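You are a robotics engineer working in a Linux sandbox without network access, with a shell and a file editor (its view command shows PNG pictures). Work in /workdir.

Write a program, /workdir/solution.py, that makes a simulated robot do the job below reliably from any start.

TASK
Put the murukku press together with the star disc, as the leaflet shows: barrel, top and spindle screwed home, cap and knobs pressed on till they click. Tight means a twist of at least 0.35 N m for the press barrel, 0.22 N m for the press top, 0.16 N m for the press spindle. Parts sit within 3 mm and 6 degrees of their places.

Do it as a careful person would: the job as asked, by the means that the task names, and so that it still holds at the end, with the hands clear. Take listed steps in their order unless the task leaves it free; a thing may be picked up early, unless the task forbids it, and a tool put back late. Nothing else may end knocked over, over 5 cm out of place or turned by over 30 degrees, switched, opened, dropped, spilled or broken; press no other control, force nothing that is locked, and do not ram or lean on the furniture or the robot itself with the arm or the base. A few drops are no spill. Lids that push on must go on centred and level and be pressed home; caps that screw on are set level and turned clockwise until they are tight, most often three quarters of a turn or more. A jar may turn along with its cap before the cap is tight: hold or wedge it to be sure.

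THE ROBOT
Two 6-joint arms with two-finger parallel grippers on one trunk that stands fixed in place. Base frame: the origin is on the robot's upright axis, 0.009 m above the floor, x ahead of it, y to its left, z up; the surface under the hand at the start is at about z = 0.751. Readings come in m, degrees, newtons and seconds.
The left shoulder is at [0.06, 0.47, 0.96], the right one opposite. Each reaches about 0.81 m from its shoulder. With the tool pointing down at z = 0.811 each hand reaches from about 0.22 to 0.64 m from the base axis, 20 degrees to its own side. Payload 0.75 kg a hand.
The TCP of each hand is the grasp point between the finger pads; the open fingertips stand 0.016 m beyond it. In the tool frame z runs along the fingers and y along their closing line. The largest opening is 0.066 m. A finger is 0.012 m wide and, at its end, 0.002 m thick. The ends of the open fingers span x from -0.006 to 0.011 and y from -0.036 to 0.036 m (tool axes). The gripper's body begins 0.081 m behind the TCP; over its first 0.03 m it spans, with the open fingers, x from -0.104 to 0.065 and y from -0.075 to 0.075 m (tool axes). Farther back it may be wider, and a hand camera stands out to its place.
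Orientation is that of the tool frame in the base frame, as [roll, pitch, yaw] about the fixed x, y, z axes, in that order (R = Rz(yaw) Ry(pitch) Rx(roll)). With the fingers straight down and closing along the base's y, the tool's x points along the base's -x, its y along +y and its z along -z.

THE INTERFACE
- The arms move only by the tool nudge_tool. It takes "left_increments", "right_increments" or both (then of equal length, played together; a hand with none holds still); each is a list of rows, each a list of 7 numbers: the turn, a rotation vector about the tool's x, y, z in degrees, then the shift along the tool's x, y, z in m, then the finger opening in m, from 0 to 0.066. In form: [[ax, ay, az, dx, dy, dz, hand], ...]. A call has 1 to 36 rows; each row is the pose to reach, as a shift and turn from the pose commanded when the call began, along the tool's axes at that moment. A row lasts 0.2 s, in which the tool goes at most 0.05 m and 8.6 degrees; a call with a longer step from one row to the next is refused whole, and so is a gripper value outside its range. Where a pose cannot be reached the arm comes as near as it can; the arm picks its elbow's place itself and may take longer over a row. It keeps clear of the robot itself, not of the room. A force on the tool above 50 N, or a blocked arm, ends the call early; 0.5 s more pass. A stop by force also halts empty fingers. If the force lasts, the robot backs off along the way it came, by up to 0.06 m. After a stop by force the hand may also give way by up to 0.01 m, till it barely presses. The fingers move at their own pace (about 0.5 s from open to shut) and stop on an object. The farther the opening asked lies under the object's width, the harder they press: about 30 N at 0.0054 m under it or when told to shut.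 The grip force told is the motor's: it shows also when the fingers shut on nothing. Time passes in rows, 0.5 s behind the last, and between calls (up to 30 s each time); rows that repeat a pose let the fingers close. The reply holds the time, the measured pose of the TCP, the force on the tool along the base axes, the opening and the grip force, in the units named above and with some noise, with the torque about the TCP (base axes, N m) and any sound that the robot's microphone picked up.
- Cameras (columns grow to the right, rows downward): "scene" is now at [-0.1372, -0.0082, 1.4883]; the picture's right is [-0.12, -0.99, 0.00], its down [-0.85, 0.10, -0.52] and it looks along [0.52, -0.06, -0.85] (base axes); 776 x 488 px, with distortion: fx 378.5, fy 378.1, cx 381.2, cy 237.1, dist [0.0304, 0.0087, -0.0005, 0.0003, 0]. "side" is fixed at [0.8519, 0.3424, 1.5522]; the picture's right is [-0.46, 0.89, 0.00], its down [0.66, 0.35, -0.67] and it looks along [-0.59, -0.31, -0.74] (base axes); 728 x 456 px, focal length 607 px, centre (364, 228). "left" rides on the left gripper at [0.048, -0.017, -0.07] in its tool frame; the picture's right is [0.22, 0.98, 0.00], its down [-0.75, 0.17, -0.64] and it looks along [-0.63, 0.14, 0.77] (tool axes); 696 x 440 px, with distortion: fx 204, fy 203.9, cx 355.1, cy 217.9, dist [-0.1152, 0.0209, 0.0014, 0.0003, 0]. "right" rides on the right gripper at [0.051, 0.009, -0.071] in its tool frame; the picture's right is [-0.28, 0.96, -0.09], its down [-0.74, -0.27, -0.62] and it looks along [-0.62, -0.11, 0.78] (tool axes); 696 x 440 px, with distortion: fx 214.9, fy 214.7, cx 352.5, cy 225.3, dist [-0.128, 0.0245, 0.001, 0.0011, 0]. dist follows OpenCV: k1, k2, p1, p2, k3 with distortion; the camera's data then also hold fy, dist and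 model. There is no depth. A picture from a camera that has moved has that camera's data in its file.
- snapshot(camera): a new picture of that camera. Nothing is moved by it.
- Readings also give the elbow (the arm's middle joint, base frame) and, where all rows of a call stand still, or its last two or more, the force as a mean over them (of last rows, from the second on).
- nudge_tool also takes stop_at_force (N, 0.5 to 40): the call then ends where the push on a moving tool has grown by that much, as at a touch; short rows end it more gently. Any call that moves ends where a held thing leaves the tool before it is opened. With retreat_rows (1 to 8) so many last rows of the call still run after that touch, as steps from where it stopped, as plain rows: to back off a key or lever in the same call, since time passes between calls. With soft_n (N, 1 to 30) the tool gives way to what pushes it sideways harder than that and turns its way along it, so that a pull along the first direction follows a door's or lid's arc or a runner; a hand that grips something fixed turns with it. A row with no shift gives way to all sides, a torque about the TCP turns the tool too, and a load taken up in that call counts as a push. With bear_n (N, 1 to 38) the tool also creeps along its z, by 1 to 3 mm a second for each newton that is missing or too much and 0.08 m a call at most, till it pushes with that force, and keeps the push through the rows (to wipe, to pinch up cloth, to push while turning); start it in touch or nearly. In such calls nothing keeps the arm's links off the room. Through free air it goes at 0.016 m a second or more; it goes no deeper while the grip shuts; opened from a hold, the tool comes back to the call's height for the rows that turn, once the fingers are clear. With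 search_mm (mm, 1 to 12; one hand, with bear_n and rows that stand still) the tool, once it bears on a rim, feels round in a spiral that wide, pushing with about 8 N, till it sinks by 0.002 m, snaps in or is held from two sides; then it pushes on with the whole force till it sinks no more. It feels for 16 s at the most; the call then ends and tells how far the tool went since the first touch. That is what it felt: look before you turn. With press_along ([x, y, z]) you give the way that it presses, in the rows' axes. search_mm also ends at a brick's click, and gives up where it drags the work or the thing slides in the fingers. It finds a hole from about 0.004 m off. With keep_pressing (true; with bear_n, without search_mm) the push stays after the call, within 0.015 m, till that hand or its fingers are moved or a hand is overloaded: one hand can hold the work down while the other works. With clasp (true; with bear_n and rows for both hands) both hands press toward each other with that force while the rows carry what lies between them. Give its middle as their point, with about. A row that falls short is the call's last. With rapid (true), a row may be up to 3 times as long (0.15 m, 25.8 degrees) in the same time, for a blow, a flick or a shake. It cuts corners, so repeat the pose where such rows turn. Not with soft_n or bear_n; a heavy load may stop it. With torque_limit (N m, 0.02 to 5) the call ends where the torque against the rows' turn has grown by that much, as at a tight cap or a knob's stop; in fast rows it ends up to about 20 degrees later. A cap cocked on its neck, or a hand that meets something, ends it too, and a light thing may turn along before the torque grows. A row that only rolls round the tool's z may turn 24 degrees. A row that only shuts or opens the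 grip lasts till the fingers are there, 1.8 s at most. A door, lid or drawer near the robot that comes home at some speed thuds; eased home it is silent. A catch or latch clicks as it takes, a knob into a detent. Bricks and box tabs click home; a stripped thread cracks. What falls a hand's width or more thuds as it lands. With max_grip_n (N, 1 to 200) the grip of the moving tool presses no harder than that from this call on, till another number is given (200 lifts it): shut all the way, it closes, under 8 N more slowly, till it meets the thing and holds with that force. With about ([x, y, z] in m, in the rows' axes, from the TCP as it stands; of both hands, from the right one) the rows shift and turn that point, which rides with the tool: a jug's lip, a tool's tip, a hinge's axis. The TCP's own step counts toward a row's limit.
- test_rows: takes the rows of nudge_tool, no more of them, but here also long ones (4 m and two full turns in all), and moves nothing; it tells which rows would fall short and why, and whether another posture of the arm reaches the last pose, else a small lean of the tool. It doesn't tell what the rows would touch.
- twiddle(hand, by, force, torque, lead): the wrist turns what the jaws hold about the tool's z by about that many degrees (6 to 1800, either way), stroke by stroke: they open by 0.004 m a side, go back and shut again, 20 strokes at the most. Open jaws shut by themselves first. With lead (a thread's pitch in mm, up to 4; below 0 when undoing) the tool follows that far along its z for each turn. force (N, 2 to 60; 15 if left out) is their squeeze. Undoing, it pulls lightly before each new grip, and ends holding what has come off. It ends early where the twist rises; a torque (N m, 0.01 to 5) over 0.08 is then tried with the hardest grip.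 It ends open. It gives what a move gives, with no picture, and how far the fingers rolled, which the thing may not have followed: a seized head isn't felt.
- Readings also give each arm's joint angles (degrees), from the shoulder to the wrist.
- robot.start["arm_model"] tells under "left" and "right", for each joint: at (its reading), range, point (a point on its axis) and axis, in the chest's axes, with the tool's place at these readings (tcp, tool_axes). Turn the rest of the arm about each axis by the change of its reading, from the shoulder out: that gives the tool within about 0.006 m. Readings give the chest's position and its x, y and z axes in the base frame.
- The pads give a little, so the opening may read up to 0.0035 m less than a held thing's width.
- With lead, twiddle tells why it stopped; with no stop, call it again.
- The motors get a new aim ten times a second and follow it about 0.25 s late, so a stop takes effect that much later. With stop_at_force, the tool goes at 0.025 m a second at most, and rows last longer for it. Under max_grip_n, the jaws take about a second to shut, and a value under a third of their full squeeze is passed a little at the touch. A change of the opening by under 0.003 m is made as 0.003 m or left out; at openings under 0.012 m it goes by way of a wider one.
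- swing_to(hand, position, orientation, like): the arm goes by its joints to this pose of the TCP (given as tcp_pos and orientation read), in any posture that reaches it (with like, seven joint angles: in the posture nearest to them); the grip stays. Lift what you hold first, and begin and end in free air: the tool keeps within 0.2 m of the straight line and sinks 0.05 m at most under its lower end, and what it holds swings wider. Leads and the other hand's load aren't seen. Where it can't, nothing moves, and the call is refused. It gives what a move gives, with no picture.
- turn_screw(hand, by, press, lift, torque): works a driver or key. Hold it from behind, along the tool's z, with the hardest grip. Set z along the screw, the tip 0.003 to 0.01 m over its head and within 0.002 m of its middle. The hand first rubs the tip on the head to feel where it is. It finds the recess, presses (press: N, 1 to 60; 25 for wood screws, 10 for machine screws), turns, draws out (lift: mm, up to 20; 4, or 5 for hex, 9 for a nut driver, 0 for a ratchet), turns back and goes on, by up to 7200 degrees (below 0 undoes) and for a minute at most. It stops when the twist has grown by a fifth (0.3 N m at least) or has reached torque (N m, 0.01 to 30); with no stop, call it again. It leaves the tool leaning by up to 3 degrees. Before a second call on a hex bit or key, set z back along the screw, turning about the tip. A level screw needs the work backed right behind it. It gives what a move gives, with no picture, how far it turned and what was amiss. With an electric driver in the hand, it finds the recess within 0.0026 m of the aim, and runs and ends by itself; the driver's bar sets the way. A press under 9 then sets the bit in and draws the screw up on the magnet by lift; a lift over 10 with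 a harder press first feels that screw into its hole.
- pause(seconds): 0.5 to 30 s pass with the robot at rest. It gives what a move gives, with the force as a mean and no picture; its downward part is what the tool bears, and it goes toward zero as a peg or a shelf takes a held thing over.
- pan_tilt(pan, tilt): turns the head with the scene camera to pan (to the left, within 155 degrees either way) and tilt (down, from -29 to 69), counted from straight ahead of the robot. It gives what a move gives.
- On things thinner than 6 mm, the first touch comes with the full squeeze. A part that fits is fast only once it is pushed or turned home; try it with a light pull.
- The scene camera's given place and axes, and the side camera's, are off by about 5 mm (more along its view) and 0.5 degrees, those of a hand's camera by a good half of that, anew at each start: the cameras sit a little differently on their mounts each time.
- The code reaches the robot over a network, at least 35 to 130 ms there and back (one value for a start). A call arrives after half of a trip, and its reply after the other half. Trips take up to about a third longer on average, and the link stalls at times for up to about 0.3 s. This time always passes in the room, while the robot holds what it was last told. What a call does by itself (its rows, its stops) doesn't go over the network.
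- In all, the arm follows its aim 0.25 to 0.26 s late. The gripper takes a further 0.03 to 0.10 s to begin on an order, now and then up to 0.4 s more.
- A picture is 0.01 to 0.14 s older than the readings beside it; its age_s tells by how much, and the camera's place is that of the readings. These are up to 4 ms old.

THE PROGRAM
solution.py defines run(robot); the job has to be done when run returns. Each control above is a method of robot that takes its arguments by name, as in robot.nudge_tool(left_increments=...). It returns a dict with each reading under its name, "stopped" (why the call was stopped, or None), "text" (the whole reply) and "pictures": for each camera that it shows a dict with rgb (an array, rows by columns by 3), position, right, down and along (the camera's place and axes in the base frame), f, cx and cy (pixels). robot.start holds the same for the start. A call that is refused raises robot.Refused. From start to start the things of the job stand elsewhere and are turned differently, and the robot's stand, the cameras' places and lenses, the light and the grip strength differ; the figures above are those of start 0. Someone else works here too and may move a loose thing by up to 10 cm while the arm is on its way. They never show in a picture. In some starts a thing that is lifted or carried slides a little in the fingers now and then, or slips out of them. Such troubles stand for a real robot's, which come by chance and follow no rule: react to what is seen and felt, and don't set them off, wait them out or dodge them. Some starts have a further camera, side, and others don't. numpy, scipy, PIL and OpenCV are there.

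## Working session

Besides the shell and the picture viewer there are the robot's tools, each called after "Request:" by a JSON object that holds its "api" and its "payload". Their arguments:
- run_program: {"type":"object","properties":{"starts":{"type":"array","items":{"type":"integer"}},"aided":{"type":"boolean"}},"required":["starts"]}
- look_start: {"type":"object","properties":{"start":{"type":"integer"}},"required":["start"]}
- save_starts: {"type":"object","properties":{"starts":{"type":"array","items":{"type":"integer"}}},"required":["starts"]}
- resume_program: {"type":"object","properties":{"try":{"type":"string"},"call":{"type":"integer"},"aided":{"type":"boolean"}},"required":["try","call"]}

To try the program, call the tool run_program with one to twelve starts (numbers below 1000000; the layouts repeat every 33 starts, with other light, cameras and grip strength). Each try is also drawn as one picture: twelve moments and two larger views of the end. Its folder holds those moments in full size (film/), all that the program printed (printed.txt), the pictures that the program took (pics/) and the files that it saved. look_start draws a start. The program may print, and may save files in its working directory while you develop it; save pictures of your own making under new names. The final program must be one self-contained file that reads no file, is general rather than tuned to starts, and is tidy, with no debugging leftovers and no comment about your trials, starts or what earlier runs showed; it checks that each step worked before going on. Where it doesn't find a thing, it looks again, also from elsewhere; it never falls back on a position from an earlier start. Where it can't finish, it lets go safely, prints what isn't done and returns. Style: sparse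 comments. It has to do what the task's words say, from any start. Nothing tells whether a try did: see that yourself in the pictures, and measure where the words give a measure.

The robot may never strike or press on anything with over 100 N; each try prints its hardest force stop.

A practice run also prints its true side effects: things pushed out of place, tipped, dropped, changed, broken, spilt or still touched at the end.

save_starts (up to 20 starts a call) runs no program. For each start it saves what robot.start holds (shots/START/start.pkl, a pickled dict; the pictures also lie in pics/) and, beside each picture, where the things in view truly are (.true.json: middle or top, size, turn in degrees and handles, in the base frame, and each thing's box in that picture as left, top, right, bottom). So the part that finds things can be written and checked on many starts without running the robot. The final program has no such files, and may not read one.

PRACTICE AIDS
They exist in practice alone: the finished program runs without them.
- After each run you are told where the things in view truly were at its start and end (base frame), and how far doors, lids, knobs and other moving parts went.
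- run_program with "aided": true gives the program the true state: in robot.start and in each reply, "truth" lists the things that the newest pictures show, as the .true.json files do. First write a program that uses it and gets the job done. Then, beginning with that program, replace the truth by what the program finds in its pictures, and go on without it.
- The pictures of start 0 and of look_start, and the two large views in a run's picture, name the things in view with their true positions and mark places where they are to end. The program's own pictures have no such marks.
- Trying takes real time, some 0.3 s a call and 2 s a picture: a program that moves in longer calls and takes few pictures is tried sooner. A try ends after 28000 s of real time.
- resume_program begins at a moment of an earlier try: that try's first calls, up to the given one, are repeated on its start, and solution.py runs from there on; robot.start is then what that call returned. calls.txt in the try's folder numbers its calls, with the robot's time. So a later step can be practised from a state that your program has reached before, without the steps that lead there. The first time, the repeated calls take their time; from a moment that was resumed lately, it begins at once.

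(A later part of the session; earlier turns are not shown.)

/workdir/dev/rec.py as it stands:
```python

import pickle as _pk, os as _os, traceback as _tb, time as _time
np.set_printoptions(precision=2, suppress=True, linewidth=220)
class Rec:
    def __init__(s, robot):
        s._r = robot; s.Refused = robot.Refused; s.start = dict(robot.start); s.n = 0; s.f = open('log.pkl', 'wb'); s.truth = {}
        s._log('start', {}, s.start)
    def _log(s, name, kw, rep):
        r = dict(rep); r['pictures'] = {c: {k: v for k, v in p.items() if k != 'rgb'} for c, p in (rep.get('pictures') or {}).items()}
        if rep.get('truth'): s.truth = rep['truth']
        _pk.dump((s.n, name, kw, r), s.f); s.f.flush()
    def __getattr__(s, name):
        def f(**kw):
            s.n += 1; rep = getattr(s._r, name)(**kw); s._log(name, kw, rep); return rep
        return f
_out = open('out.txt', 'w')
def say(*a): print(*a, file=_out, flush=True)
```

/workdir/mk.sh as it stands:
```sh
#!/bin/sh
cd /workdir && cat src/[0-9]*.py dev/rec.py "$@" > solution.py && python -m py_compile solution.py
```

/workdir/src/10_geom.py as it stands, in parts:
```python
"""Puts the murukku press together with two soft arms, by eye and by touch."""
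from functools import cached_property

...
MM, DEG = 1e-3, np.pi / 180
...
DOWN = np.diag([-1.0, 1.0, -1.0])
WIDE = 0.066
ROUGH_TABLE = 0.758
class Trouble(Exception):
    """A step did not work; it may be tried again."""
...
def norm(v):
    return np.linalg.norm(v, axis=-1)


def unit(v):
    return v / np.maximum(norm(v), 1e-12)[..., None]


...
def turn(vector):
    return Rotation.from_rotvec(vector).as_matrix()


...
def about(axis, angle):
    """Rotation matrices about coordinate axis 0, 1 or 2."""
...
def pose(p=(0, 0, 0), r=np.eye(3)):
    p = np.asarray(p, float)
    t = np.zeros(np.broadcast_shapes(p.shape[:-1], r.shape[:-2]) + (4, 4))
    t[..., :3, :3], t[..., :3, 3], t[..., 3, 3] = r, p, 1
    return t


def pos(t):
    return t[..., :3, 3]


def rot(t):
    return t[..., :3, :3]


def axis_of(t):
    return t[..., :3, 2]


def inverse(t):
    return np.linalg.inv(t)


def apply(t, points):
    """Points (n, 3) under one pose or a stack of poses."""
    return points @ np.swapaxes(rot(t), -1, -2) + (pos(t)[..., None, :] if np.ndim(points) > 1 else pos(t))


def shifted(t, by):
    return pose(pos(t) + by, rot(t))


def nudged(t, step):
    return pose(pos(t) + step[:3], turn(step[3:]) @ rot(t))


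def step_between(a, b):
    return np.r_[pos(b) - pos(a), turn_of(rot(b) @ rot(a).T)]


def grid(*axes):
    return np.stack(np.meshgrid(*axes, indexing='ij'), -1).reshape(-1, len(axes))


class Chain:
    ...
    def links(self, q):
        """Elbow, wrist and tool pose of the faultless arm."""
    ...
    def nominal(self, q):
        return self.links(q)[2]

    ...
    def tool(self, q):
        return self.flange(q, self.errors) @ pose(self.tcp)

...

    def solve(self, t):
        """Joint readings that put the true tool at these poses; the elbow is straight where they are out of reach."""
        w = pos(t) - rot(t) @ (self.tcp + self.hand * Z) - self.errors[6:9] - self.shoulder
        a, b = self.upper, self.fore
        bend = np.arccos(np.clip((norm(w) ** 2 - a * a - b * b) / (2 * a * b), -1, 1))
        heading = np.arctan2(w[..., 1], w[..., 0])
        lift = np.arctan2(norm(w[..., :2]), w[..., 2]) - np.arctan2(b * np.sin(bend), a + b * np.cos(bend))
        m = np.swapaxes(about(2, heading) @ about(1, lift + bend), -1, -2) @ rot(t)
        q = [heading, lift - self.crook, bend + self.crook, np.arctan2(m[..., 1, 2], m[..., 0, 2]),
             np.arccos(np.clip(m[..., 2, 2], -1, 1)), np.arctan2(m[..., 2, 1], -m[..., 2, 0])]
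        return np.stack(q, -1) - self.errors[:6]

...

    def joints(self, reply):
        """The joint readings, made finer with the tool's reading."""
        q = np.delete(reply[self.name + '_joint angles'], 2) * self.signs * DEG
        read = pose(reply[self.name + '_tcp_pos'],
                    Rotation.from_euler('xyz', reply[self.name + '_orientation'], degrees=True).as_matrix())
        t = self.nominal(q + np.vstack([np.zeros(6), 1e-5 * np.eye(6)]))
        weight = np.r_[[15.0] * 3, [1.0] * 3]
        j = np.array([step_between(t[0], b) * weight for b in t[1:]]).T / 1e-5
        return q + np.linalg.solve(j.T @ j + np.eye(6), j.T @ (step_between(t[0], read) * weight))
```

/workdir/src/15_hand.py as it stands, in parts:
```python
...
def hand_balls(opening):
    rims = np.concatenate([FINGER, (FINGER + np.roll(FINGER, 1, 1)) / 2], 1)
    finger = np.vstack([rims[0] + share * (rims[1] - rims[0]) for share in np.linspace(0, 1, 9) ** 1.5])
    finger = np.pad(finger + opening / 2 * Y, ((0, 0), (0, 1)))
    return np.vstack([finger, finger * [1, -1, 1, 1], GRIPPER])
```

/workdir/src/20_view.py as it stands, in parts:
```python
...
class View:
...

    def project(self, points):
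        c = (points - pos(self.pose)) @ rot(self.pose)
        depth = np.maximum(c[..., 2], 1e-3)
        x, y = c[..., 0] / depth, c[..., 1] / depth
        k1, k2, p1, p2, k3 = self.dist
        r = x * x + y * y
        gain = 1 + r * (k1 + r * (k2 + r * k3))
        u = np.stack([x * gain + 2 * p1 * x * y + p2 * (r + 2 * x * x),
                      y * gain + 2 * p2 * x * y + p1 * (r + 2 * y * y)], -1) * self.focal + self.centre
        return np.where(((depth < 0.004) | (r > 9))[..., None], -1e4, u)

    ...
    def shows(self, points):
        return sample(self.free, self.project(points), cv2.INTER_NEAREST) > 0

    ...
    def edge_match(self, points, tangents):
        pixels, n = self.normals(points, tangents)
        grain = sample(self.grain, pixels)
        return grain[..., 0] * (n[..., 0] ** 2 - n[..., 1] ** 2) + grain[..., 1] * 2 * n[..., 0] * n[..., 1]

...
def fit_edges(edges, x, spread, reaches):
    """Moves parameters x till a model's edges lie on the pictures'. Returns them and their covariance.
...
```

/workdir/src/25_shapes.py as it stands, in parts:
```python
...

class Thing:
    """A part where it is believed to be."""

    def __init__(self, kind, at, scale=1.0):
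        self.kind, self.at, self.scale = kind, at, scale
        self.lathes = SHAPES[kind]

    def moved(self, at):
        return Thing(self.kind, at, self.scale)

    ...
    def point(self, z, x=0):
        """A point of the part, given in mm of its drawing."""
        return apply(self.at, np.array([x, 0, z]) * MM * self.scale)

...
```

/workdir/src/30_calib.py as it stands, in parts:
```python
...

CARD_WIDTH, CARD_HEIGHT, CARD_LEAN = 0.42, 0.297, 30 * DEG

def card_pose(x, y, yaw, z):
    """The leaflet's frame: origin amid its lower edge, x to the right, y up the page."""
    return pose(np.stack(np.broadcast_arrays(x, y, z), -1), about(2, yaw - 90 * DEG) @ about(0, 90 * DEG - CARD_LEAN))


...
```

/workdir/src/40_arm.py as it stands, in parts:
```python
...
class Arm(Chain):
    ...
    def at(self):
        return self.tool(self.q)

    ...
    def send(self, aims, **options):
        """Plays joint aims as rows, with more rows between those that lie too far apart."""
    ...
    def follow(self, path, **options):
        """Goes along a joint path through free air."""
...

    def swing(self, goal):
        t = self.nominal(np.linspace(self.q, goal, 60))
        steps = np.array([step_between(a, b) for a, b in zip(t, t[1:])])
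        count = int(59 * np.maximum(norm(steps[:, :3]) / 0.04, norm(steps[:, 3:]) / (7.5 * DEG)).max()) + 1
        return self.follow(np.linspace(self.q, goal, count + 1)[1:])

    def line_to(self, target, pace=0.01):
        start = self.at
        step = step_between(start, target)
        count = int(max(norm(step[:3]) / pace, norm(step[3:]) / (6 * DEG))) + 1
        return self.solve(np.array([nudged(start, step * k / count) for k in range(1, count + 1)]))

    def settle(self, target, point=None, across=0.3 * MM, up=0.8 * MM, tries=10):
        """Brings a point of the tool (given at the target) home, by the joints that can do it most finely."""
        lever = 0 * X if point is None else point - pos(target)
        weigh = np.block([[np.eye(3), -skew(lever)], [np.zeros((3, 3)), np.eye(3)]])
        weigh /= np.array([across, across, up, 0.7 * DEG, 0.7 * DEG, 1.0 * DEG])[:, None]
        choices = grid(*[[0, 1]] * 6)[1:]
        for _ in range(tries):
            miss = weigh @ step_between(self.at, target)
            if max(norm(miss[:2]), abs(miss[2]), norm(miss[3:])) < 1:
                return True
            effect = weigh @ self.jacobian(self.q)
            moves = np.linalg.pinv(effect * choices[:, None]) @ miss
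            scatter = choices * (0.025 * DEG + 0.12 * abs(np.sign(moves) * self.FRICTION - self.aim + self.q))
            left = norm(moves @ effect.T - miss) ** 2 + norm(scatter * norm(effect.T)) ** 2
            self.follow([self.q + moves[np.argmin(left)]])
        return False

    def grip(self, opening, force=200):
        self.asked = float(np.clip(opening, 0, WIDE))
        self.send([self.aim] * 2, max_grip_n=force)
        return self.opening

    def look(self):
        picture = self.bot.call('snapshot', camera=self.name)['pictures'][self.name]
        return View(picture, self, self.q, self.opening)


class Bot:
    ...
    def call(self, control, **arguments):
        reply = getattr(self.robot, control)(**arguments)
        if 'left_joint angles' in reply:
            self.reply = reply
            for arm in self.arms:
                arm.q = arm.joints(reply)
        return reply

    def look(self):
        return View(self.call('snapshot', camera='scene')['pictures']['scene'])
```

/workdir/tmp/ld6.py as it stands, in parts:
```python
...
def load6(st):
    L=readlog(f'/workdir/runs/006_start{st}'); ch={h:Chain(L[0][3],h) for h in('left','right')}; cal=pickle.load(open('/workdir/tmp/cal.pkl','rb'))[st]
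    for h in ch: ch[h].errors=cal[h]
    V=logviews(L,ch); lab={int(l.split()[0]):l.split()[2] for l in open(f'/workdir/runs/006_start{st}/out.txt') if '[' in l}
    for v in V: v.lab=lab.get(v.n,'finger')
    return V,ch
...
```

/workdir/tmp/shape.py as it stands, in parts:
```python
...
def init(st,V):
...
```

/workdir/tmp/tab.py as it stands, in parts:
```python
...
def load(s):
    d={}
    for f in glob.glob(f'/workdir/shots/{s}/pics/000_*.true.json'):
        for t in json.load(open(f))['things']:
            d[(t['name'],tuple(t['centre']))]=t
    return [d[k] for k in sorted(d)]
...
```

View /workdir/tmp/a.png

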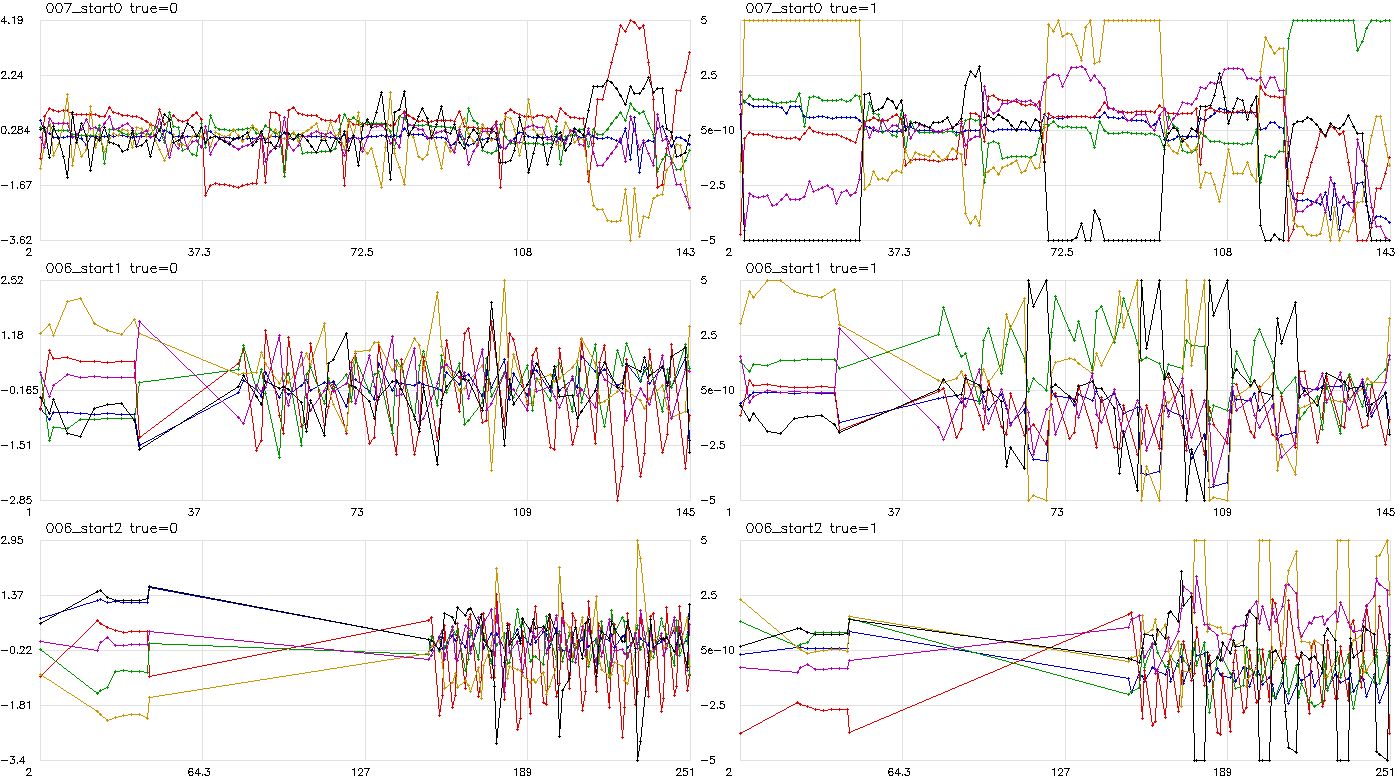

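```bash
cd /workdir && python - <<'EOF'
p='src/10_geom.py'; s=open(p).read()
a=s.index("    def solve(self, t):"); b=s.index("    def joints(self")
s=s[:a]+'''    def solve(self, t, wrist=None):
        """Joint readings that put the true tool at these poses, with the wrist bent to the given side or the easier."""
        w = pos(t) - rot(t) @ (self.tcp + self.hand * Z) - self.errors[6:9] - self.shoulder
        a, b = self.upper, self.fore
        bend = np.arccos(np.clip((norm(w) ** 2 - a * a - b * b) / (2 * a * b), -1, 1))
        heading = np.arctan2(w[..., 1], w[..., 0])
        lift = np.arctan2(norm(w[..., :2]), w[..., 2]) - np.arctan2(b * np.sin(bend), a + b * np.cos(bend))
        m = np.swapaxes(about(2, heading) @ about(1, lift + bend), -1, -2) @ rot(t)
        down, up = (np.stack([heading, lift - self.crook, bend + self.crook,
                              np.arctan2(s * m[..., 1, 2], s * m[..., 0, 2]), s * np.arccos(np.clip(m[..., 2, 2], -1, 1)),
                              np.arctan2(s * m[..., 2, 1], -s * m[..., 2, 0])], -1) - self.errors[:6] for s in (1, -1))
        if wrist is None:
            wrist = norm(up[..., 3::2] * [1.3, 1]) - norm(down[..., 3::2] * [1.3, 1])
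        return np.where(np.asarray(wrist)[..., None] >= 0, down, up)

    def slack(self, q):
        """How far the joints are from their stops, a straight elbow and a straight wrist."""
        stops = np.minimum(q - self.limits[:, 0], self.limits[:, 1] - q) - abs(self.errors[:6])
        return np.min([stops.min(-1) - 3 * DEG, q[..., 2] - self.crook - 16 * DEG, abs(q[..., 4]) - 12 * DEG], 0)

'''+s[b:]
s=s.replace("from functools","from copy import copy\nfrom functools")
open(p,'w').write(s)

p='src/20_view.py'; s=open(p).read()
s=s.replace("    def project(self",'''    def relative(self, frame):
        view = copy(self)
        view.pose = inverse(frame) @ self.pose
        return view

    def project(self''')
open(p,'w').write(s)

p='src/25_shapes.py'; s=open(p).read()
s="\n\n"+s.replace("class Thing:",'''class Slab:
    """A board, by its sides in mm."""

    def __init__(self, *sides):
        self.half = np.array(sides) * MM / 2
        self.profile, self.stretch = np.array([[norm(self.half[:2]), 2 * self.half[2]]]), 0

    def distance(self, p):
        beyond = abs(p - self.half * Z) - self.half
        return norm(np.maximum(beyond, 0)) + np.minimum(beyond.max(-1), 0)

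    def edges(self, eye, spacing):
        corners = np.array([[1, 1, 2], [-1, 1, 2], [-1, -1, 2], [1, -1, 2]]) * self.half
        sides = np.roll(corners, -1, 0) - corners
        share = np.linspace(0.04, 0.96, int(2 * self.half[0] / spacing))[:, None, None]
        return (corners + share * sides).reshape(-1, 3), np.tile(unit(sides), (len(share), 1))


class Thing:''')
s+='''
    def skin(self):
        """Points on the surface."""
        rings = [about(2, np.arange(10) * 36 * DEG)[:, None] @ np.insert(lathe.profile, 1, 0, 1)[..., None]
                 for lathe in self.lathes]
        points = [ring.reshape(-1, 3) + (lathe.x + lathe.stretch * np.sign(ring.reshape(-1, 3))) * X
                  for ring, lathe in zip(rings, self.lathes)]
        return apply(self.at, self.scale * np.vstack(points))

    def match(self, view, others=()):
        """How well a view's edges bear the thing out (0 to 1), and on how many points."""
        points, tangents = self.edges(view, others=others)
        seen = view.shows(points)
        if seen.sum() < 6:
            return 0.0, 0
        return view.edge_match(points[seen], tangents[seen]).mean(), seen.sum()

    def fitted(self, views, shift, tilt, reaches=(3, 1.5, 1), others=(), growth=1e-6):
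        """The thing moved onto its edges in the views; shift, tilt and growth tell how far it may be off."""
        middle = self.middle

        def placed(x):
            r = turn(x[3:6])
            return Thing(self.kind, pose(middle + x[:3] + (1 + x[6]) * r @ (pos(self.at) - middle), r @ rot(self.at)),
                         self.scale * (1 + x[6]))

        def edges(x):
            for view in views:
                points, tangents = placed(x).edges(view, others=others)
                local = (points - middle - x[:3]) @ turn(x[3:6]) / (1 + x[6])
                yield view, lambda y, local=local: middle + y[:3] + (1 + y[6]) * local @ turn(y[3:6]).T, tangents

        return placed(fit_edges(edges, np.zeros(7), np.r_[shift * np.ones(3), tilt * np.ones(3), growth], reaches)[0])
'''
open(p,'w').write(s)

p='src/26_parts.py'; s=open(p).read()
s="\n\n"+s.replace("\n}\n","\n    'board': [Slab(220, 180, 8)],\n    'tray': [Slab(233, 189, 8)],\n}\n")
open(p,'w').write(s)

p='src/40_arm.py'; s=open(p).read()
a=s.index("    def swing(self"); b=s.index("    def settle(self")
s="\n\n"+s[:a]+'''    def swing(self, goal):
        """Goes straight in joint space."""
        aim = goal + np.clip(40 * (goal - self.q), -self.FRICTION, self.FRICTION)
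        t = self.nominal(aim)
        reply = self.bot.call('swing_to', hand=self.name, position=pos(t).tolist(),
                              orientation=Rotation.from_matrix(rot(t)).as_euler('xyz', degrees=True).tolist(),
                              like=np.insert(aim * self.signs / DEG, 2, 0).tolist())
        self.aim = self.q.copy() if reply['stopped'] else aim
        return reply['stopped']

    def line_to(self, target, pace=0.01):
        start = self.at
        step = step_between(start, target)
        count = int(max(norm(step[:3]) / pace, norm(step[3:]) / (6 * DEG))) + 1
        return self.solve(np.array([nudged(start, step * k / count) for k in range(1, count + 1)]), self.q[4])

    def move(self, target, pace=0.01):
        return self.follow(self.line_to(target, pace))

'''+s[b:]
open(p,'w').write(s)
p='src/30_calib.py'; s=open(p).read(); open(p,'w').write("\n\n"+s.replace("0.297, 30 * DEG","0.297, 0.52"))
EOF
cat > src/45_bench.py <<'EOF'


# ---------------------------------------------------------------- room to move

PAD = np.array([3, 0, 16]) * MM
# Where each part is gripped: height and width there, and how far the fingertips reach past that point (mm).
HOLDS = {'disc': (1.2, 47.5, 3.5), 'barrel': (48, 50, 9), 'piston': (65, 20, 6), 'top': (25, 26, 5),
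         'spindle': (55, 22, 5), 'handle': (7.5, 21.8, 4), 'cap': (7, 17.6, 3), 'knob': (20, 22.8, 6)}


class Bench:
    """The table and what stands on it."""

    def __init__(self):
        self.level, self.scale, self.card, self.things = ROUGH_TABLE, 1.0, None, []

    def distance(self, points, skip=()):
        on_card = (points - pos(self.card)) @ rot(self.card)
        card = np.max([abs(on_card[..., 0]) - CARD_WIDTH / 2, on_card[..., 2],
                       points[..., 2] - self.level - CARD_HEIGHT * np.cos(CARD_LEAN)], 0)
        trunk = np.maximum(points[..., 0] - 0.19, points[..., 2] - 0.845)
        least = np.min([points[..., 2] - self.level, card - 2 * MM, trunk], 0)
        for thing in self.things:
            if thing not in skip:
                near = ((points - thing.middle) ** 2).sum(-1) < (thing.extent + 0.05) ** 2
                least[near] = np.minimum(least[near], thing.distance(points[near]))
        return least

    def gaps(self, arm, q, opening, load=None, skip=()):
        """The distances of the hand's, the forearm's and a load's points from everything else."""
        balls = hand_balls(opening)
        if load:
            balls = np.vstack([balls, np.pad(load.skin(), ((0, 0), (0, 1)))])
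        elbow, wrist, _ = arm.links(q)
        forearm = wrist[:, None] + np.linspace(0, 1, 7)[:, None] * (elbow - wrist)[:, None]
        points = np.concatenate([apply(arm.tool(q), balls[:, :3]), forearm], 1)
        return self.distance(points, skip) - np.r_[balls[:, 3], [0.05] * 7]

    def cost(self, arm, tools, opening, rises=(0,), skip=()):
        """How awkward it is to come straight down to each tool pose; infinite where that can't be done."""
        wrist, total = arm.solve(tools)[:, 4], np.zeros(len(tools))
        for rise in rises:
            slack = arm.slack(arm.solve(shifted(tools, rise * Z), wrist))
            total = np.maximum(total, np.where(slack < 0, np.inf, 1.5 * np.exp(-abs(slack) / (8 * DEG))))
        for rise in rises:
            left = np.isfinite(total)
            gaps = self.gaps(arm, arm.solve(shifted(tools[left], rise * Z), wrist[left]), opening, skip=skip)
            total[left] += np.where(gaps.min(1) < 0.5 * MM, np.inf, 0.1 * np.exp(-abs(gaps) / (4 * MM)).sum(1))
        return total

    def route(self, arm, goal, load=None):
        """Joint waypoints to the goal that keep clear of everything."""
        def raised(q, rise):
            for back in np.linspace(0, 0.2, 11):
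                t = arm.tool(q)
                via = arm.solve(shifted(t, rise * Z - back * unit((pos(t) - arm.shoulder) * [1, 1, 0])), q[4])
                if via[2] > arm.crook + 16 * DEG:
                    return via if arm.slack(via) > 0 and abs(via - q).max() < 1.5 else np.r_[via[:3], q[3:]]
            return q

        ends = self.gaps(arm, np.array([arm.q, goal]), arm.opening, load).min(1)
        options = []
        for first, last in sorted(grid(*[[0, 0.06, 0.13, 0.22, 0.3]] * 2).tolist(), key=sum):
            way = [arm.q] + [raised(q, rise) for q, rise in ((arm.q, first), (goal, last)) if rise] + [goal]
            path = np.vstack([np.linspace(a, b, int(abs(b - a).max() / (3 * DEG)) + 6) for a, b in zip(way, way[1:])])
            tips = pos(arm.tool(path))
            wanted = np.min([ends[0] + 0.2 * norm(tips - tips[0]), ends[1] + 0.2 * norm(tips - tips[-1])], 0) - MM
            spare = (self.gaps(arm, path, arm.opening, load).min(1) - np.minimum(wanted, 0.022)).min()
            if spare > 0:
                return way[1:]
            options.append((spare, way[1:]))
        spare, way = max(options, key=lambda option: option[0])
        if spare < -0.012:
            raise Trouble('there is no free way for the arm')
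        return way


def grasps(thing, leans, spins):
    """Tool poses (leans, spins) in a part's frame. The lean is between the fingers and the part's axis."""
    height, _, bite = HOLDS[thing.kind]
    r = about(2, spins) @ about(1, -np.asarray(leans, float))[:, None] @ DOWN
    return pose(height * MM * thing.scale * Z - r @ (PAD - bite * MM * Z), r)


def width_of(thing):
    return HOLDS[thing.kind][1] * MM * thing.scale
EOF
cat > dev/aid.py <<'EOF'
SC = {0: 1.005, 1: 1.052, 2: .98}
def aided(robot):
    robot = Rec(robot); bot = Bot(robot)
    if _os.path.exists('/workdir/tmp/resume.pkl') and robot.start['clock'] > 1:
        S = _pk.load(open('/workdir/tmp/resume.pkl', 'rb')); st = S['st']
    else:
        T = {t['name']: t for t in robot.truth}; st = {.413: 0, .407: 1, .43: 2}[T['press stand']['centre'][0]]
        S = _pk.load(open('/workdir/tmp/init%d.pkl' % st, 'rb'))
    cal = _pk.load(open('/workdir/tmp/cal.pkl', 'rb'))[st]
    bench = Bench(); bench.level, bench.scale, bench.card = S['level'], SC[st], S['card']; bench.st = st
    bench.things = [Thing(*t) for t in S['things']]
    for a in bot.arms:
        a.errors = cal[a.name]; a.tcp = np.array([-.3, .6, 0]) * MM; a.park = a.solve(pose([.3, .5 * a.side, 1.08], DOWN))
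        if a.name in S: a.aim, a.asked = S[a.name]
        else: a.swing(a.park)
    return robot, bot, bench
def mark(bot, bench, name):
    S = dict(st=bench.st, level=bench.level, card=bench.card, things=[(t.kind, t.at, t.scale) for t in bench.things], **{a.name: (a.aim, a.asked) for a in bot.arms})
    bot.call('pause', seconds=.5); _pk.dump(S, open(name + '.pkl', 'wb')); say('MARK', name, bot.robot.n)
def true(bot, name):
    for t in bot.robot.truth:
        if name in t['name'] and 'board' not in t['name']: say('   true', t['name'], t['centre'], 'yaw', t['yaw'], 'tilt', t['tilt'])
def extra(bot):
    r = bot.reply; ex = [l for l in r['text'].split('\n') if l.split(':')[0] not in r or 'sound' in l or 'hear' in l]
    if ex: say('   !!', bot.robot.n, ex)
def first(bench, kind): return next(t for t in bench.things if t.kind == kind)
def go(bench, arm, t, load=None, wrist=None):
    for q in bench.route(arm, arm.solve(t, wrist), load): arm.swing(q)
def force(arm): return np.r_[arm.bot.reply[arm.name + '_wrist_force'], arm.bot.reply[arm.name + '_wrist_torque']]
def choose(bot, bench, thing, goal, ideal=15, arms=None):
    leans = np.arange(-100, 101, 10) * DEG; spins = np.arange(0, 360, 180 if thing.kind == 'handle' else 15) * DEG; G = grasps(thing, leans, spins); o = min(width_of(thing) + .014, WIDE); best = (np.inf,)
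    for a in arms or bot.arms:
        c1 = bench.cost(a, (thing.at @ G).reshape(-1, 4, 4), o, (0, .02, .045)).reshape(G.shape[:2])
        c2 = bench.cost(a, (goal @ G).reshape(-1, 4, 4), o, (0, .03), [thing]).reshape(G.shape[:2])
        c = c1.min(1) + c2.min(1) + abs(leans / DEG - ideal) / 40; i = c.argmin()
        if c[i] < best[0]: best = (c[i], a, G[i, c1[i].argmin()], G[i, c2[i].argmin()], leans[i] / DEG)
    say(thing.kind, 'cost', best[0], best[1].name, 'lean', best[4]); return best[1:4]
def pick(bench, arm, thing, g):
    arm.grip(width_of(thing) + .024); t = thing.at @ g
    go(bench, arm, shifted(t, .045 * Z), wrist=arm.solve(t)[4]); arm.bot.call('pause', seconds=.5); v = arm.look()
    arm.move(shifted(t, .02 * Z)); arm.bot.call('pause', seconds=.5)
    new = thing.fitted([v, arm.look()], 1.5 * MM, 1 * DEG); say(' refit', (new.middle - thing.middle) / MM, new.match(v)); thing.at = new.at; t = thing.at @ g
    arm.grip(width_of(thing) + .014); arm.move(shifted(t, .004 * Z)); arm.move(t, .003); ok = arm.settle(t, across=.8 * MM, up=.8 * MM); say(' at', ok, step_between(t, arm.at)[:3] / MM)
    held = thing.moved(inverse(arm.at) @ thing.at); arm.grip(0); say(' grip', arm.opening, width_of(thing), arm.bot.reply[arm.name + '_gripper_force']); bench.things.remove(thing)
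    held.at[1, 3] -= held.point(HOLDS[thing.kind][0])[1]
    arm.move(shifted(t, .045 * Z)); return inhand(arm, held)
def inhand(arm, held):
    v = arm.look().relative(arm.at); new = held.fitted([v], np.array([2, .7, 2]) * MM, np.array([2, 8, 2]) * DEG, (6, 4, 2, 1, 1))
    say(' inhand', arm.bot.robot.n, (new.middle - held.middle) / MM, step_between(held.at, new.at)[3:] / DEG, held.match(v), new.match(v)); return new
def aimed(arm, held, goal, near):
    """tool pose near `near` that puts the held thing on goal's axis"""
    a = axis_of(near @ held.at); c = np.cross(a, axis_of(goal)); r = turn(unit(c) * np.arctan2(norm(c), a @ axis_of(goal))) @ rot(near)
    return pose(pos(goal) - r @ pos(held.at), r)
EOF
cat > tmp/mkinit.py <<'EOF'
from tmp.shape import *
for st in range(3):
    V,ch=load6(st); A=init(st,V); out=[]; off=MM*np.array([[4,.8,.5],[-1.5,-3.4,1.5],[7,.3,0]][st])
    for th in A:
        n=th.fitted(th.vs,2*MM,(5 if th.t['tilt'] or th.kind=='handle' else .2)*DEG,others=[o for o in A if o is not th]); out.append(n)
        if th.t['tilt'] and th.kind!='handle': z=axis_of(n.at); y=unit(np.cross(Z,z)); n.at[:3,:3]=np.c_[np.cross(y,z),y,z]
        print(st,n.kind,(n.middle-th.c)/MM,np.array([n.match(v)[0] for v in th.vs]))
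    lv=pos([t for t in out if t.kind=='stand'][0].at)[2]
    for t in truth_of(st):
        c=np.array(t['centre'])+off
        if 'board' in t['name']: out.append(Thing('tray' if 'disc' in t['name'] else 'board',pose([*c[:2],lv],about(2,t['yaw']*DEG)),SC[st]))
        if t['name'][:3] in('pin','rib'): out.append(Thing('disc',pose(c-.00125*Z),SC[st]))
        if 'leaf' in t['name']: y=(t['yaw']+90)*DEG; card=card_pose(c[0]-.09*np.cos(y),c[1]-.09*np.sin(y),y,lv)
    pickle.dump(dict(st=st,level=lv,card=card,things=[(t.kind,t.at,t.scale) for t in out]),open(f'tmp/init{st}.pkl','wb')); print(lv)
EOF
time python -m tmp.mkinit
```

```text
0 handle [-1.55 -0.32  0.48] [0.47 0.56 0.54 0.47 0.49 0.53 0.42]
0 board [-0.23 -0.84 -1.15] [0.34 0.09 0.22 0.32 0.07 0.45 0.2 ]
0 barrel [ 0.09  0.68 -0.08] [0.37 0.56 0.65 0.38 0.5  0.42 0.45]
0 piston [ 0.6  0.1 -0.8] [0.23 0.62 0.65 0.43 0.54 0.34 0.67]
0 spindle [ 0.15 -1.12  0.35] [0.42 0.32 0.35 0.31 0.33 0.2  0.38]
0 stand [-0.62  0.01  0.08] [0.6  0.36 0.64 0.59 0.6  0.55 0.57]
0 top [ 0.08  0.17 -0.4 ] [0.56 0.4  0.5  0.63 0.49 0.59 0.54]
0 holder [-6.1  -2.95  1.68] [0.54 0.54 0.66 0.57 0.61 0.37 0.54]
0 cap [-0.55 -0.37  1.35] [0.45 0.61 0.76 0.65 0.6  0.64 0.48]
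0 disc [-0.15 -0.24 -0.66] [0.59 0.58 0.68 0.73 0.65 0.77 0.72]
0 knob [-0.26 -0.37  0.78] [0.59 0.49 0.19 0.56 0.53 0.46 0.51]
0 knob [-1.   -0.04  1.39] [0.49 0.55 0.48 0.52 0.55 0.44 0.51]
0.7523906207306374
1 handle [-2.9   0.24 -0.98] [0.56 0.49 0.47 0.41 0.44 0.35 0.46]
1 board [ 4.78 -4.26 -1.42] [0.22 0.19 0.11 0.22 0.05 0.27 0.13]
1 barrel [ 2.69 -0.16  1.34] [0.5  0.41 0.27 0.49 0.74 0.55 0.61]
1 piston [1.97 0.54 1.16] [0.6  0.62 0.46 0.57 0.43 0.58 0.44]
1 spindle [-3.    0.44 -0.78] [0.28 0.35 0.22 0.26 0.23 0.11 0.38]
1 stand [-0.28  0.33 -0.97] [0.57 0.58 0.61 0.41 0.43 0.43 0.67]
1 top [ 1.92 -0.59 -0.25] [0.42 0.54 0.5  0.51 0.48 0.5  0.58]
1 holder [-8.64 -2.91 -0.19] [0.63 0.47 0.48 0.32 0.42 0.6  0.3 ]
1 cap [-4.97 -1.14 -0.74] [0.57 0.56 0.68 0.7  0.48 0.47 0.53]
1 disc [ 1.49  0.63 -0.1 ] [0.69 0.46 0.49 0.38 0.6  0.67 0.71]
1 knob [-0.78  0.94 -1.34] [0.36 0.55 0.25 0.51 0.61 0.45 0.44]
1 knob [-4.1  -1.01 -0.75] [0.42 0.29 0.57 0.6  0.41 0.51 0.39]
0.7585593268603754
2 handle [-0.93  0.1   1.24] [0.38 0.56 0.47 0.48 0.38 0.42 0.47]
2 board [ 2.32 -4.42 -3.59] [0.2  0.21 0.31 0.32 0.38 0.16 0.29]
2 barrel [ 1.43  0.08 -0.79] [0.35 0.47 0.55 0.42 0.64 0.58 0.47]
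2 piston [ 0.52 -0.51 -0.4 ] [0.63 0.48 0.33 0.56 0.57 0.37 0.57]
2 spindle [-1.24  1.33  0.36] [0.18 0.25 0.31 0.16 0.29 0.3  0.14]
2 stand [ 0.16 -0.25  0.02] [0.4  0.58 0.58 0.6  0.41 0.55 0.59]
2 top [ 0.07 -0.13 -0.18] [0.59 0.36 0.57 0.47 0.29 0.46 0.53]
2 holder [-5.28 -4.    1.05] [0.31 0.66 0.58 0.49 0.62 0.31 0.48]
2 cap [0.14 0.58 0.55] [0.68 0.69 0.78 0.68 0.61 0.72 0.73]
2 disc [-0.14  0.01 -1.03] [0.63 0.67 0.6  0.61 0.62 0.56 0.57]
2 knob [ 0.64 -0.04 -0.46] [0.57 0.52 0.59 0.25 0.38 0.47 0.7 ]
2 knob [-1.17 -0.4   0.87] [0.54 0.4  0.52 0.55 0.61 0.54 0.62]
0.7667839661786078
real	0m25.841s
user	0m24.828s
sys	0m1.013s
```

```bash
cd /workdir && python - <<'EOF'
import pickle
for st in range(3):
    S=pickle.load(open(f'tmp/init{st}.pkl','rb')); del S['things'][1]; pickle.dump(S,open(f'tmp/init{st}.pkl','wb'))
EOF
cat >> dev/aid.py <<'EOF'
def put(bench, arm, held, under, entry, g, sink):
    """entry: height on `under` (mm) at which the held part's foot meets it"""
    bot = arm.bot; goal = pose(under.point(entry))
    near = goal @ g; go(bench, arm, shifted(near, .05 * Z), held, arm.solve(near)[4]); views = []
    for up in (.05, .025, .012):
        arm.move(shifted(aimed(arm, held, goal, near), up * Z)); bot.call('pause', seconds=.5); views.append(arm.look())
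    held = inhand(arm, held); new = under.fitted(views, 1.5 * MM, .1 * DEG); say(' under', bot.robot.n, (new.middle - under.middle) / MM, new.match(views[0])); under.at = new.at
    goal = pose(under.point(entry)); t = aimed(arm, held, goal, near); h = shifted(t, (.002 if sink else .004) * Z)
    arm.move(h, .003); n = bot.robot.n; ok = arm.settle(h, pos(goal), .5 * MM, 1.2 * MM); say(' hover', ok, bot.robot.n - n, (pos(arm.at @ held.at) - pos(goal)) / MM, force(arm)); arm.look(); true(bot, held.kind); true(bot, 'stand')
    for d in np.arange(2, sink + 1, 3):
        arm.send([arm.aim + arm.solve(shifted(t, -d * MM * Z), arm.q[4]) - arm.solve(shifted(t, (3 - d) * MM * Z), arm.q[4])] * 3); say(' sink', d, (pos(arm.at @ held.at) - pos(goal)) / MM, force(arm)); extra(bot)
        if pos(arm.at @ held.at)[2] - pos(goal)[2] > (4 - d) * MM: break
    return held
def leave(bench, arm, held):
    th = held.moved(arm.at @ held.at); arm.grip(arm.opening + .012); extra(arm.bot); arm.move(shifted(arm.at, .04 * Z)); arm.bot.call('pause', seconds=.5); arm.look(); say(' left', arm.bot.robot.n); true(arm.bot, held.kind); true(arm.bot, 'stand'); bench.things.append(th); return th
def stroke(arm, centre, angle, drop=0, press=0, step=6):
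    t0 = arm.at; n = int(abs(angle) / step) + 1
    T = np.array([pose(centre - drop * k / n * Z, about(2, -angle * DEG * k / n)) @ pose(-centre) @ t0 for k in range(1, n + 1)]); Q = arm.solve(T, arm.q[4])
    s = arm.follow(Q); extra(arm.bot); a = inverse(t0) @ pose(centre)
    say(' stroke', arm.bot.robot.n, 'slack %.0f' % (arm.slack(Q).min() / DEG), step_between(T[-1] @ a, arm.at @ a) / np.r_[[MM] * 3, [DEG] * 3], 'z %.1f' % (pos(arm.at)[2] / MM), force(arm))
EOF
cat > dev/e4.py <<'EOF'
def run(robot):
    robot, bot, bench = aided(robot); stand = first(bench, 'stand')
    disc = first(bench, 'disc'); arm, g1, g2 = choose(bot, bench, disc, pose(stand.point(82)))
    held = put(bench, arm, pick(bench, arm, disc, g1), stand, 76, g2, 0); leave(bench, arm, held); mark(bot, bench, 'disc')
    barrel = first(bench, 'barrel'); arm, g1, g2 = choose(bot, bench, barrel, pose(stand.point(76)), 35, [arm])
    held = put(bench, arm, pick(bench, arm, barrel, g1), stand, 76, g2, 15); barrel = leave(bench, arm, held); mark(bot, bench, 'barrel')
EOF
./mk.sh dev/aid.py dev/e4.py
```

```text
(no output)
```

Request:
{"api": "run_program", "payload": {"starts": [0,2], "aided": true}}

```text
start 0: the program crashed; ended at 57 s after 65 calls; force stops 0; side effects: mp barrel is still touched; picture: runs/010_start0/film.png
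truly, at the start (base frame, m): press stand middle [0.413, -0.03, 0.79], turned -84.0 degrees; star disc middle [0.329, 0.19, 0.77], turned -84.0 degrees; press piston middle [0.388, 0.383, 0.788], turned 20.0 degrees; cross handle middle [0.467, -0.204, 0.772], turned 30.0 degrees; press barrel middle [0.428, 0.273, 0.797], turned -17.0 degrees; press top middle [0.448, 0.1, 0.776], turned -23.0 degrees; press spindle middle [0.308, -0.074, 0.761], turned 145.0 degrees; spindle cap middle [0.331, -0.365, 0.757], turned 45.0 degrees; wooden knob middle [0.489, -0.323, 0.771], turned -129.0 degrees; wooden knob middle [0.428, -0.299, 0.771], turned 114.0 degrees; spindle board middle [0.417, -0.233, 0.77], turned -94.0 degrees; ribbon disc middle [0.332, 0.107, 0.77], turned -92.0 degrees; disc board middle [0.387, 0.187, 0.76], turned -92.0 degrees; pinhole disc middle [0.336, 0.27, 0.77], turned -92.0 degrees; murukku leaflet middle [0.6, 0.104, 0.884], turned -90.0 degrees
truly, at the end (base frame, m): press stand middle [0.412, -0.03, 0.79], turned -84.0 degrees; star disc middle [0.414, -0.031, 0.817], turned 161.0 degrees; press piston middle [0.388, 0.383, 0.788], turned 20.0 degrees; cross handle middle [0.467, -0.204, 0.772], turned 30.0 degrees; press barrel middle [0.424, 0.276, 0.831], turned -17.0 degrees; press top middle [0.448, 0.1, 0.776], turned -23.0 degrees; press spindle middle [0.308, -0.074, 0.761], turned 145.0 degrees; spindle cap middle [0.331, -0.365, 0.757], turned 45.0 degrees; wooden knob middle [0.489, -0.323, 0.771], turned -129.0 degrees; wooden knob middle [0.428, -0.299, 0.771], turned 114.0 degrees; pinhole disc middle [0.336, 0.27, 0.77], turned -92.0 degrees; disc board middle [0.387, 0.186, 0.76], turned -92.0 degrees; ribbon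 disc middle [0.332, 0.106, 0.77], turned -92.0 degrees; murukku leaflet middle [0.6, 0.104, 0.884], turned -90.0 degrees; bottle cap middle [0.564, -0.515, 0.769], turned -14.0 degrees; press plate middle [0.429, 0.674, 0.785], turned to -0.0 degrees (shut 0.0, open 112.0)
truly, parts that move: press lever turns from 0 (shut) to 140 (open) degrees: -0 at the start, -0 to -0 on the way, -0 at the end; press plate turns from 0 (shut) to 112 (open) degrees: -0 at the start, -0 to -0 on the way, -0 at the end
Traceback (most recent call last):
  File "solution.py", line 967, in run
    held = put(bench, arm, pick(bench, arm, barrel, g1), stand, 76, g2, 15); barrel = leave(bench, arm, held); mark(bot, bench, 'barrel')
  File "solution.py", line 945, in put
    near = goal @ g; go(bench, arm, shifted(near, .05 * Z), held, arm.solve(near)[4]); views = []
                     ~~^^^^^^^^^^^^^^^^^^^^^^^^^^^^^^^^^^^^^^^^^^^^^^^^^^^^^^^^^^^^^^
  File "solution.py", line 916, in go
    for q in bench.route(arm, arm.solve(t, wrist), load): arm.swing(q)
                                                          ~~~~~~~~~^^^
  File "solution.py", line 729, in swing
    reply = self.bot.call('swing_to', hand=self.name, position=pos(t).tolist(),
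  File "solution.py", line 777, in call
    reply = getattr(self.robot, control)(**arguments)
  File "solution.py", line 885, in f
    s.n += 1; rep = getattr(s._r, name)(**kw); s._log(name, kw, rep); return rep
                    ~~~~~~~~~~~~~~~~~~~^^^^^^
Refused: it found no way there; nothing moved

start 2: the program ran to its end; ended at 90 s after 97 calls; force stops 0; side effects: the hand isn't clear of mp barrel; picture: runs/010_start2/film.png
truly, at the start (base frame, m): press stand middle [0.43, 0.033, 0.804], turned -79.0 degrees; star disc middle [0.346, 0.22, 0.786], turned -72.0 degrees; press piston middle [0.436, 0.278, 0.811], turned 55.0 degrees; cross handle middle [0.559, -0.28, 0.786], turned -8.0 degrees; press barrel middle [0.373, 0.413, 0.793], turned 32.0 degrees; press top middle [0.445, 0.168, 0.791], turned -19.0 degrees; press spindle middle [0.437, -0.359, 0.776], turned 157.0 degrees; spindle cap middle [0.344, -0.042, 0.772], turned 151.0 degrees; wooden knob middle [0.33, 0.07, 0.778], turned 172.0 degrees; wooden knob middle [0.561, -0.172, 0.786], turned -122.0 degrees; pinhole disc middle [0.334, 0.288, 0.786], turned -80.0 degrees; disc board middle [0.393, 0.225, 0.776], turned -80.0 degrees; ribbon disc middle [0.359, 0.145, 0.786], turned -80.0 degrees; murukku leaflet middle [0.607, 0.163, 0.899], turned -81.0 degrees; spindle board middle [0.483, -0.198, 0.785], turned -92.0 degrees
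truly, at the end (base frame, m): press stand middle [0.43, 0.033, 0.804], turned -79.0 degrees; star disc middle [0.43, 0.033, 0.831], turned 165.0 degrees; press piston middle [0.436, 0.278, 0.811], turned 55.0 degrees; cross handle middle [0.559, -0.28, 0.786], turned -8.0 degrees; press barrel middle [0.43, 0.033, 0.876], turned 89.0 degrees; press top middle [0.445, 0.168, 0.791], turned -19.0 degrees; press spindle middle [0.437, -0.359, 0.776], turned 157.0 degrees; spindle cap middle [0.344, -0.042, 0.772], turned 151.0 degrees; wooden knob middle [0.33, 0.07, 0.778], turned 172.0 degrees; wooden knob middle [0.561, -0.172, 0.786], turned -122.0 degrees; ribbon disc middle [0.359, 0.145, 0.786], turned -80.0 degrees; murukku leaflet middle [0.607, 0.163, 0.899], turned -81.0 degrees; disc board middle [0.393, 0.225, 0.776], turned -80.0 degrees; spindle board middle [0.483, -0.198, 0.785], turned -92.0 degrees; pinhole disc middle [0.334, 0.288, 0.786], turned -80.0 degrees; flowered water bottle middle [0.789, 0.133, 0.903], turned -113.0 degrees
truly, parts that move: press lever turns from 0 (shut) to 140 (open) degrees: -0 at the start, -0 to -0 on the way, -0 at the end; press plate turns from 0 (shut) to 112 (open) degrees: -0 at the start, -0 to -0 on the way, -0 at the end
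```

```bash
cd /workdir && cat runs/010_start{0,2}/out.txt | sed 's/np.float64//g; s/np.int64//g' | cut -c1-220
```

```text
disc cost 2.1170705833554098 left lean 20.0
 refit [-0.67  0.53 -0.93] ((0.7731850289569633), (169))
 at True [-0.01 -0.43 -0.65]
 grip 0.0457 0.04773749996935806 30.1
 inhand 15 [ 0.16  0.27 -0.61] [ 0.73 -0.46 -0.26] ((0.5364018094914629), (175)) ((0.662840813111256), (177))
 inhand 27 [ 0.04  0.15 -0.59] [ 0.33  0.32 -0.12] ((0.6472715243010111), (177)) ((0.7313965264213492), (177))
 under 27 [0.15 0.39 0.05] ((0.41283394611240265), (354))
 hover False 10 [0.8  0.32 4.98] [-2.6  11.5  10.6   0.37 -0.34  0.1 ]
   true star disc [0.413, -0.03, 0.834] yaw 165.0 tilt 1
   true ribbon disc [0.332, 0.107, 0.77] yaw -92.0 tilt 0
   true pinhole disc [0.336, 0.27, 0.77] yaw -92.0 tilt 0
   true press stand [0.413, -0.03, 0.79] yaw -84.0 tilt 0
 left 43
   true star disc [0.414, -0.031, 0.817] yaw 161.0 tilt 0
   true ribbon disc [0.332, 0.107, 0.77] yaw -92.0 tilt 0
   true pinhole disc [0.336, 0.27, 0.77] yaw -92.0 tilt 0
   true press stand [0.412, -0.03, 0.79] yaw -84.0 tilt 0
MARK disc 44
barrel cost 1.5891285465388374 left lean 40.0
 refit [-1.   -0.02  0.02] ((0.6046154352537294), (401))
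 at True [ 0.57 -0.27 -0.2 ]
 grip 0.05 0.050249999930613645 30.2
 inhand 64 [ 0.15  0.   -0.21] [-0.06  0.06  0.05] ((0.532930238511002), (408)) ((0.5560742177284831), (408))
disc cost 1.9644490420057616 left lean 10.0
 refit [-0.81  0.39 -0.75] ((0.8218748396086311), (137))
 at True [ 0.01 -0.6  -0.21]
 grip 0.0459 0.04654999999462197 32.6
 inhand 18 [ 0.07  0.35 -0.82] [-0.65 -0.65  0.11] ((0.5185901120599529), (149)) ((0.5158741295984519), (146))
 inhand 29 [0.45 0.01 0.14] [ 1.65  0.85 -0.29] ((0.5309023826665562), (148)) ((0.7197138872862571), (148))
 under 29 [ 0.12  0.11 -0.33] ((0.44855043791258026), (411))
 hover False 10 [0.71 0.94 3.43] [ 9.   -4.3   8.7   0.36 -0.15  0.  ]
   true star disc [0.431, 0.034, 0.846] yaw 166.0 tilt 1
   true ribbon disc [0.359, 0.145, 0.786] yaw -80.0 tilt 0
   true pinhole disc [0.334, 0.288, 0.786] yaw -80.0 tilt 0
   true press stand [0.43, 0.033, 0.804] yaw -79.0 tilt 0
 left 45
   true star disc [0.43, 0.033, 0.831] yaw 165.0 tilt 0
   true ribbon disc [0.359, 0.145, 0.786] yaw -80.0 tilt 0
   true pinhole disc [0.334, 0.288, 0.786] yaw -80.0 tilt 0
   true press stand [0.43, 0.033, 0.804] yaw -80.0 tilt 0
MARK disc 46
barrel cost 1.4011381434233194 left lean 50.0
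 refit [-0.73  0.49 -1.06] ((0.48730921422913764), (348))
 at True [ 0.2  -0.33  0.42]
 grip 0.0487 0.0489999999657406 33.0
 inhand 64 [ 0.57  0.28 -0.33] [ 0.29 -0.03 -0.34] ((0.4164511748492066), (297)) ((0.5104893837703619), (297))
 inhand 77 [-0.53  0.12  0.14] [ 0.01 -0.14 -0.01] ((0.32296847073571444), (297)) ((0.45094644786400223), (298))
 under 77 [-0.44 -0.55  0.39] ((0.42824392430752745), (327))
 hover False 10 [-0.31 -0.94  1.84] [ 1.5  -2.2   0.2   0.05  0.15 -0.23]
   true press barrel [0.429, 0.033, 0.88] yaw 89.0 tilt 1
   true press stand [0.43, 0.033, 0.804] yaw -80.0 tilt 0
 sink 2 [ 0.35 -1.7   1.34] [ 2.5  -2.3   0.9   0.05  0.13 -0.24]
 sink 5 [ 0.34 -1.87 -1.08] [ 2.9  -1.4   0.8   0.04  0.14 -0.26]
 sink 8 [ 0.56 -1.82 -2.31] [-4.4   3.    1.8   0.01  0.03  0.14]
 left 96
   true press barrel [0.43, 0.033, 0.876] yaw 89.0 tilt 0
   true press stand [0.43, 0.033, 0.804] yaw -79.0 tilt 0
MARK barrel 97
```

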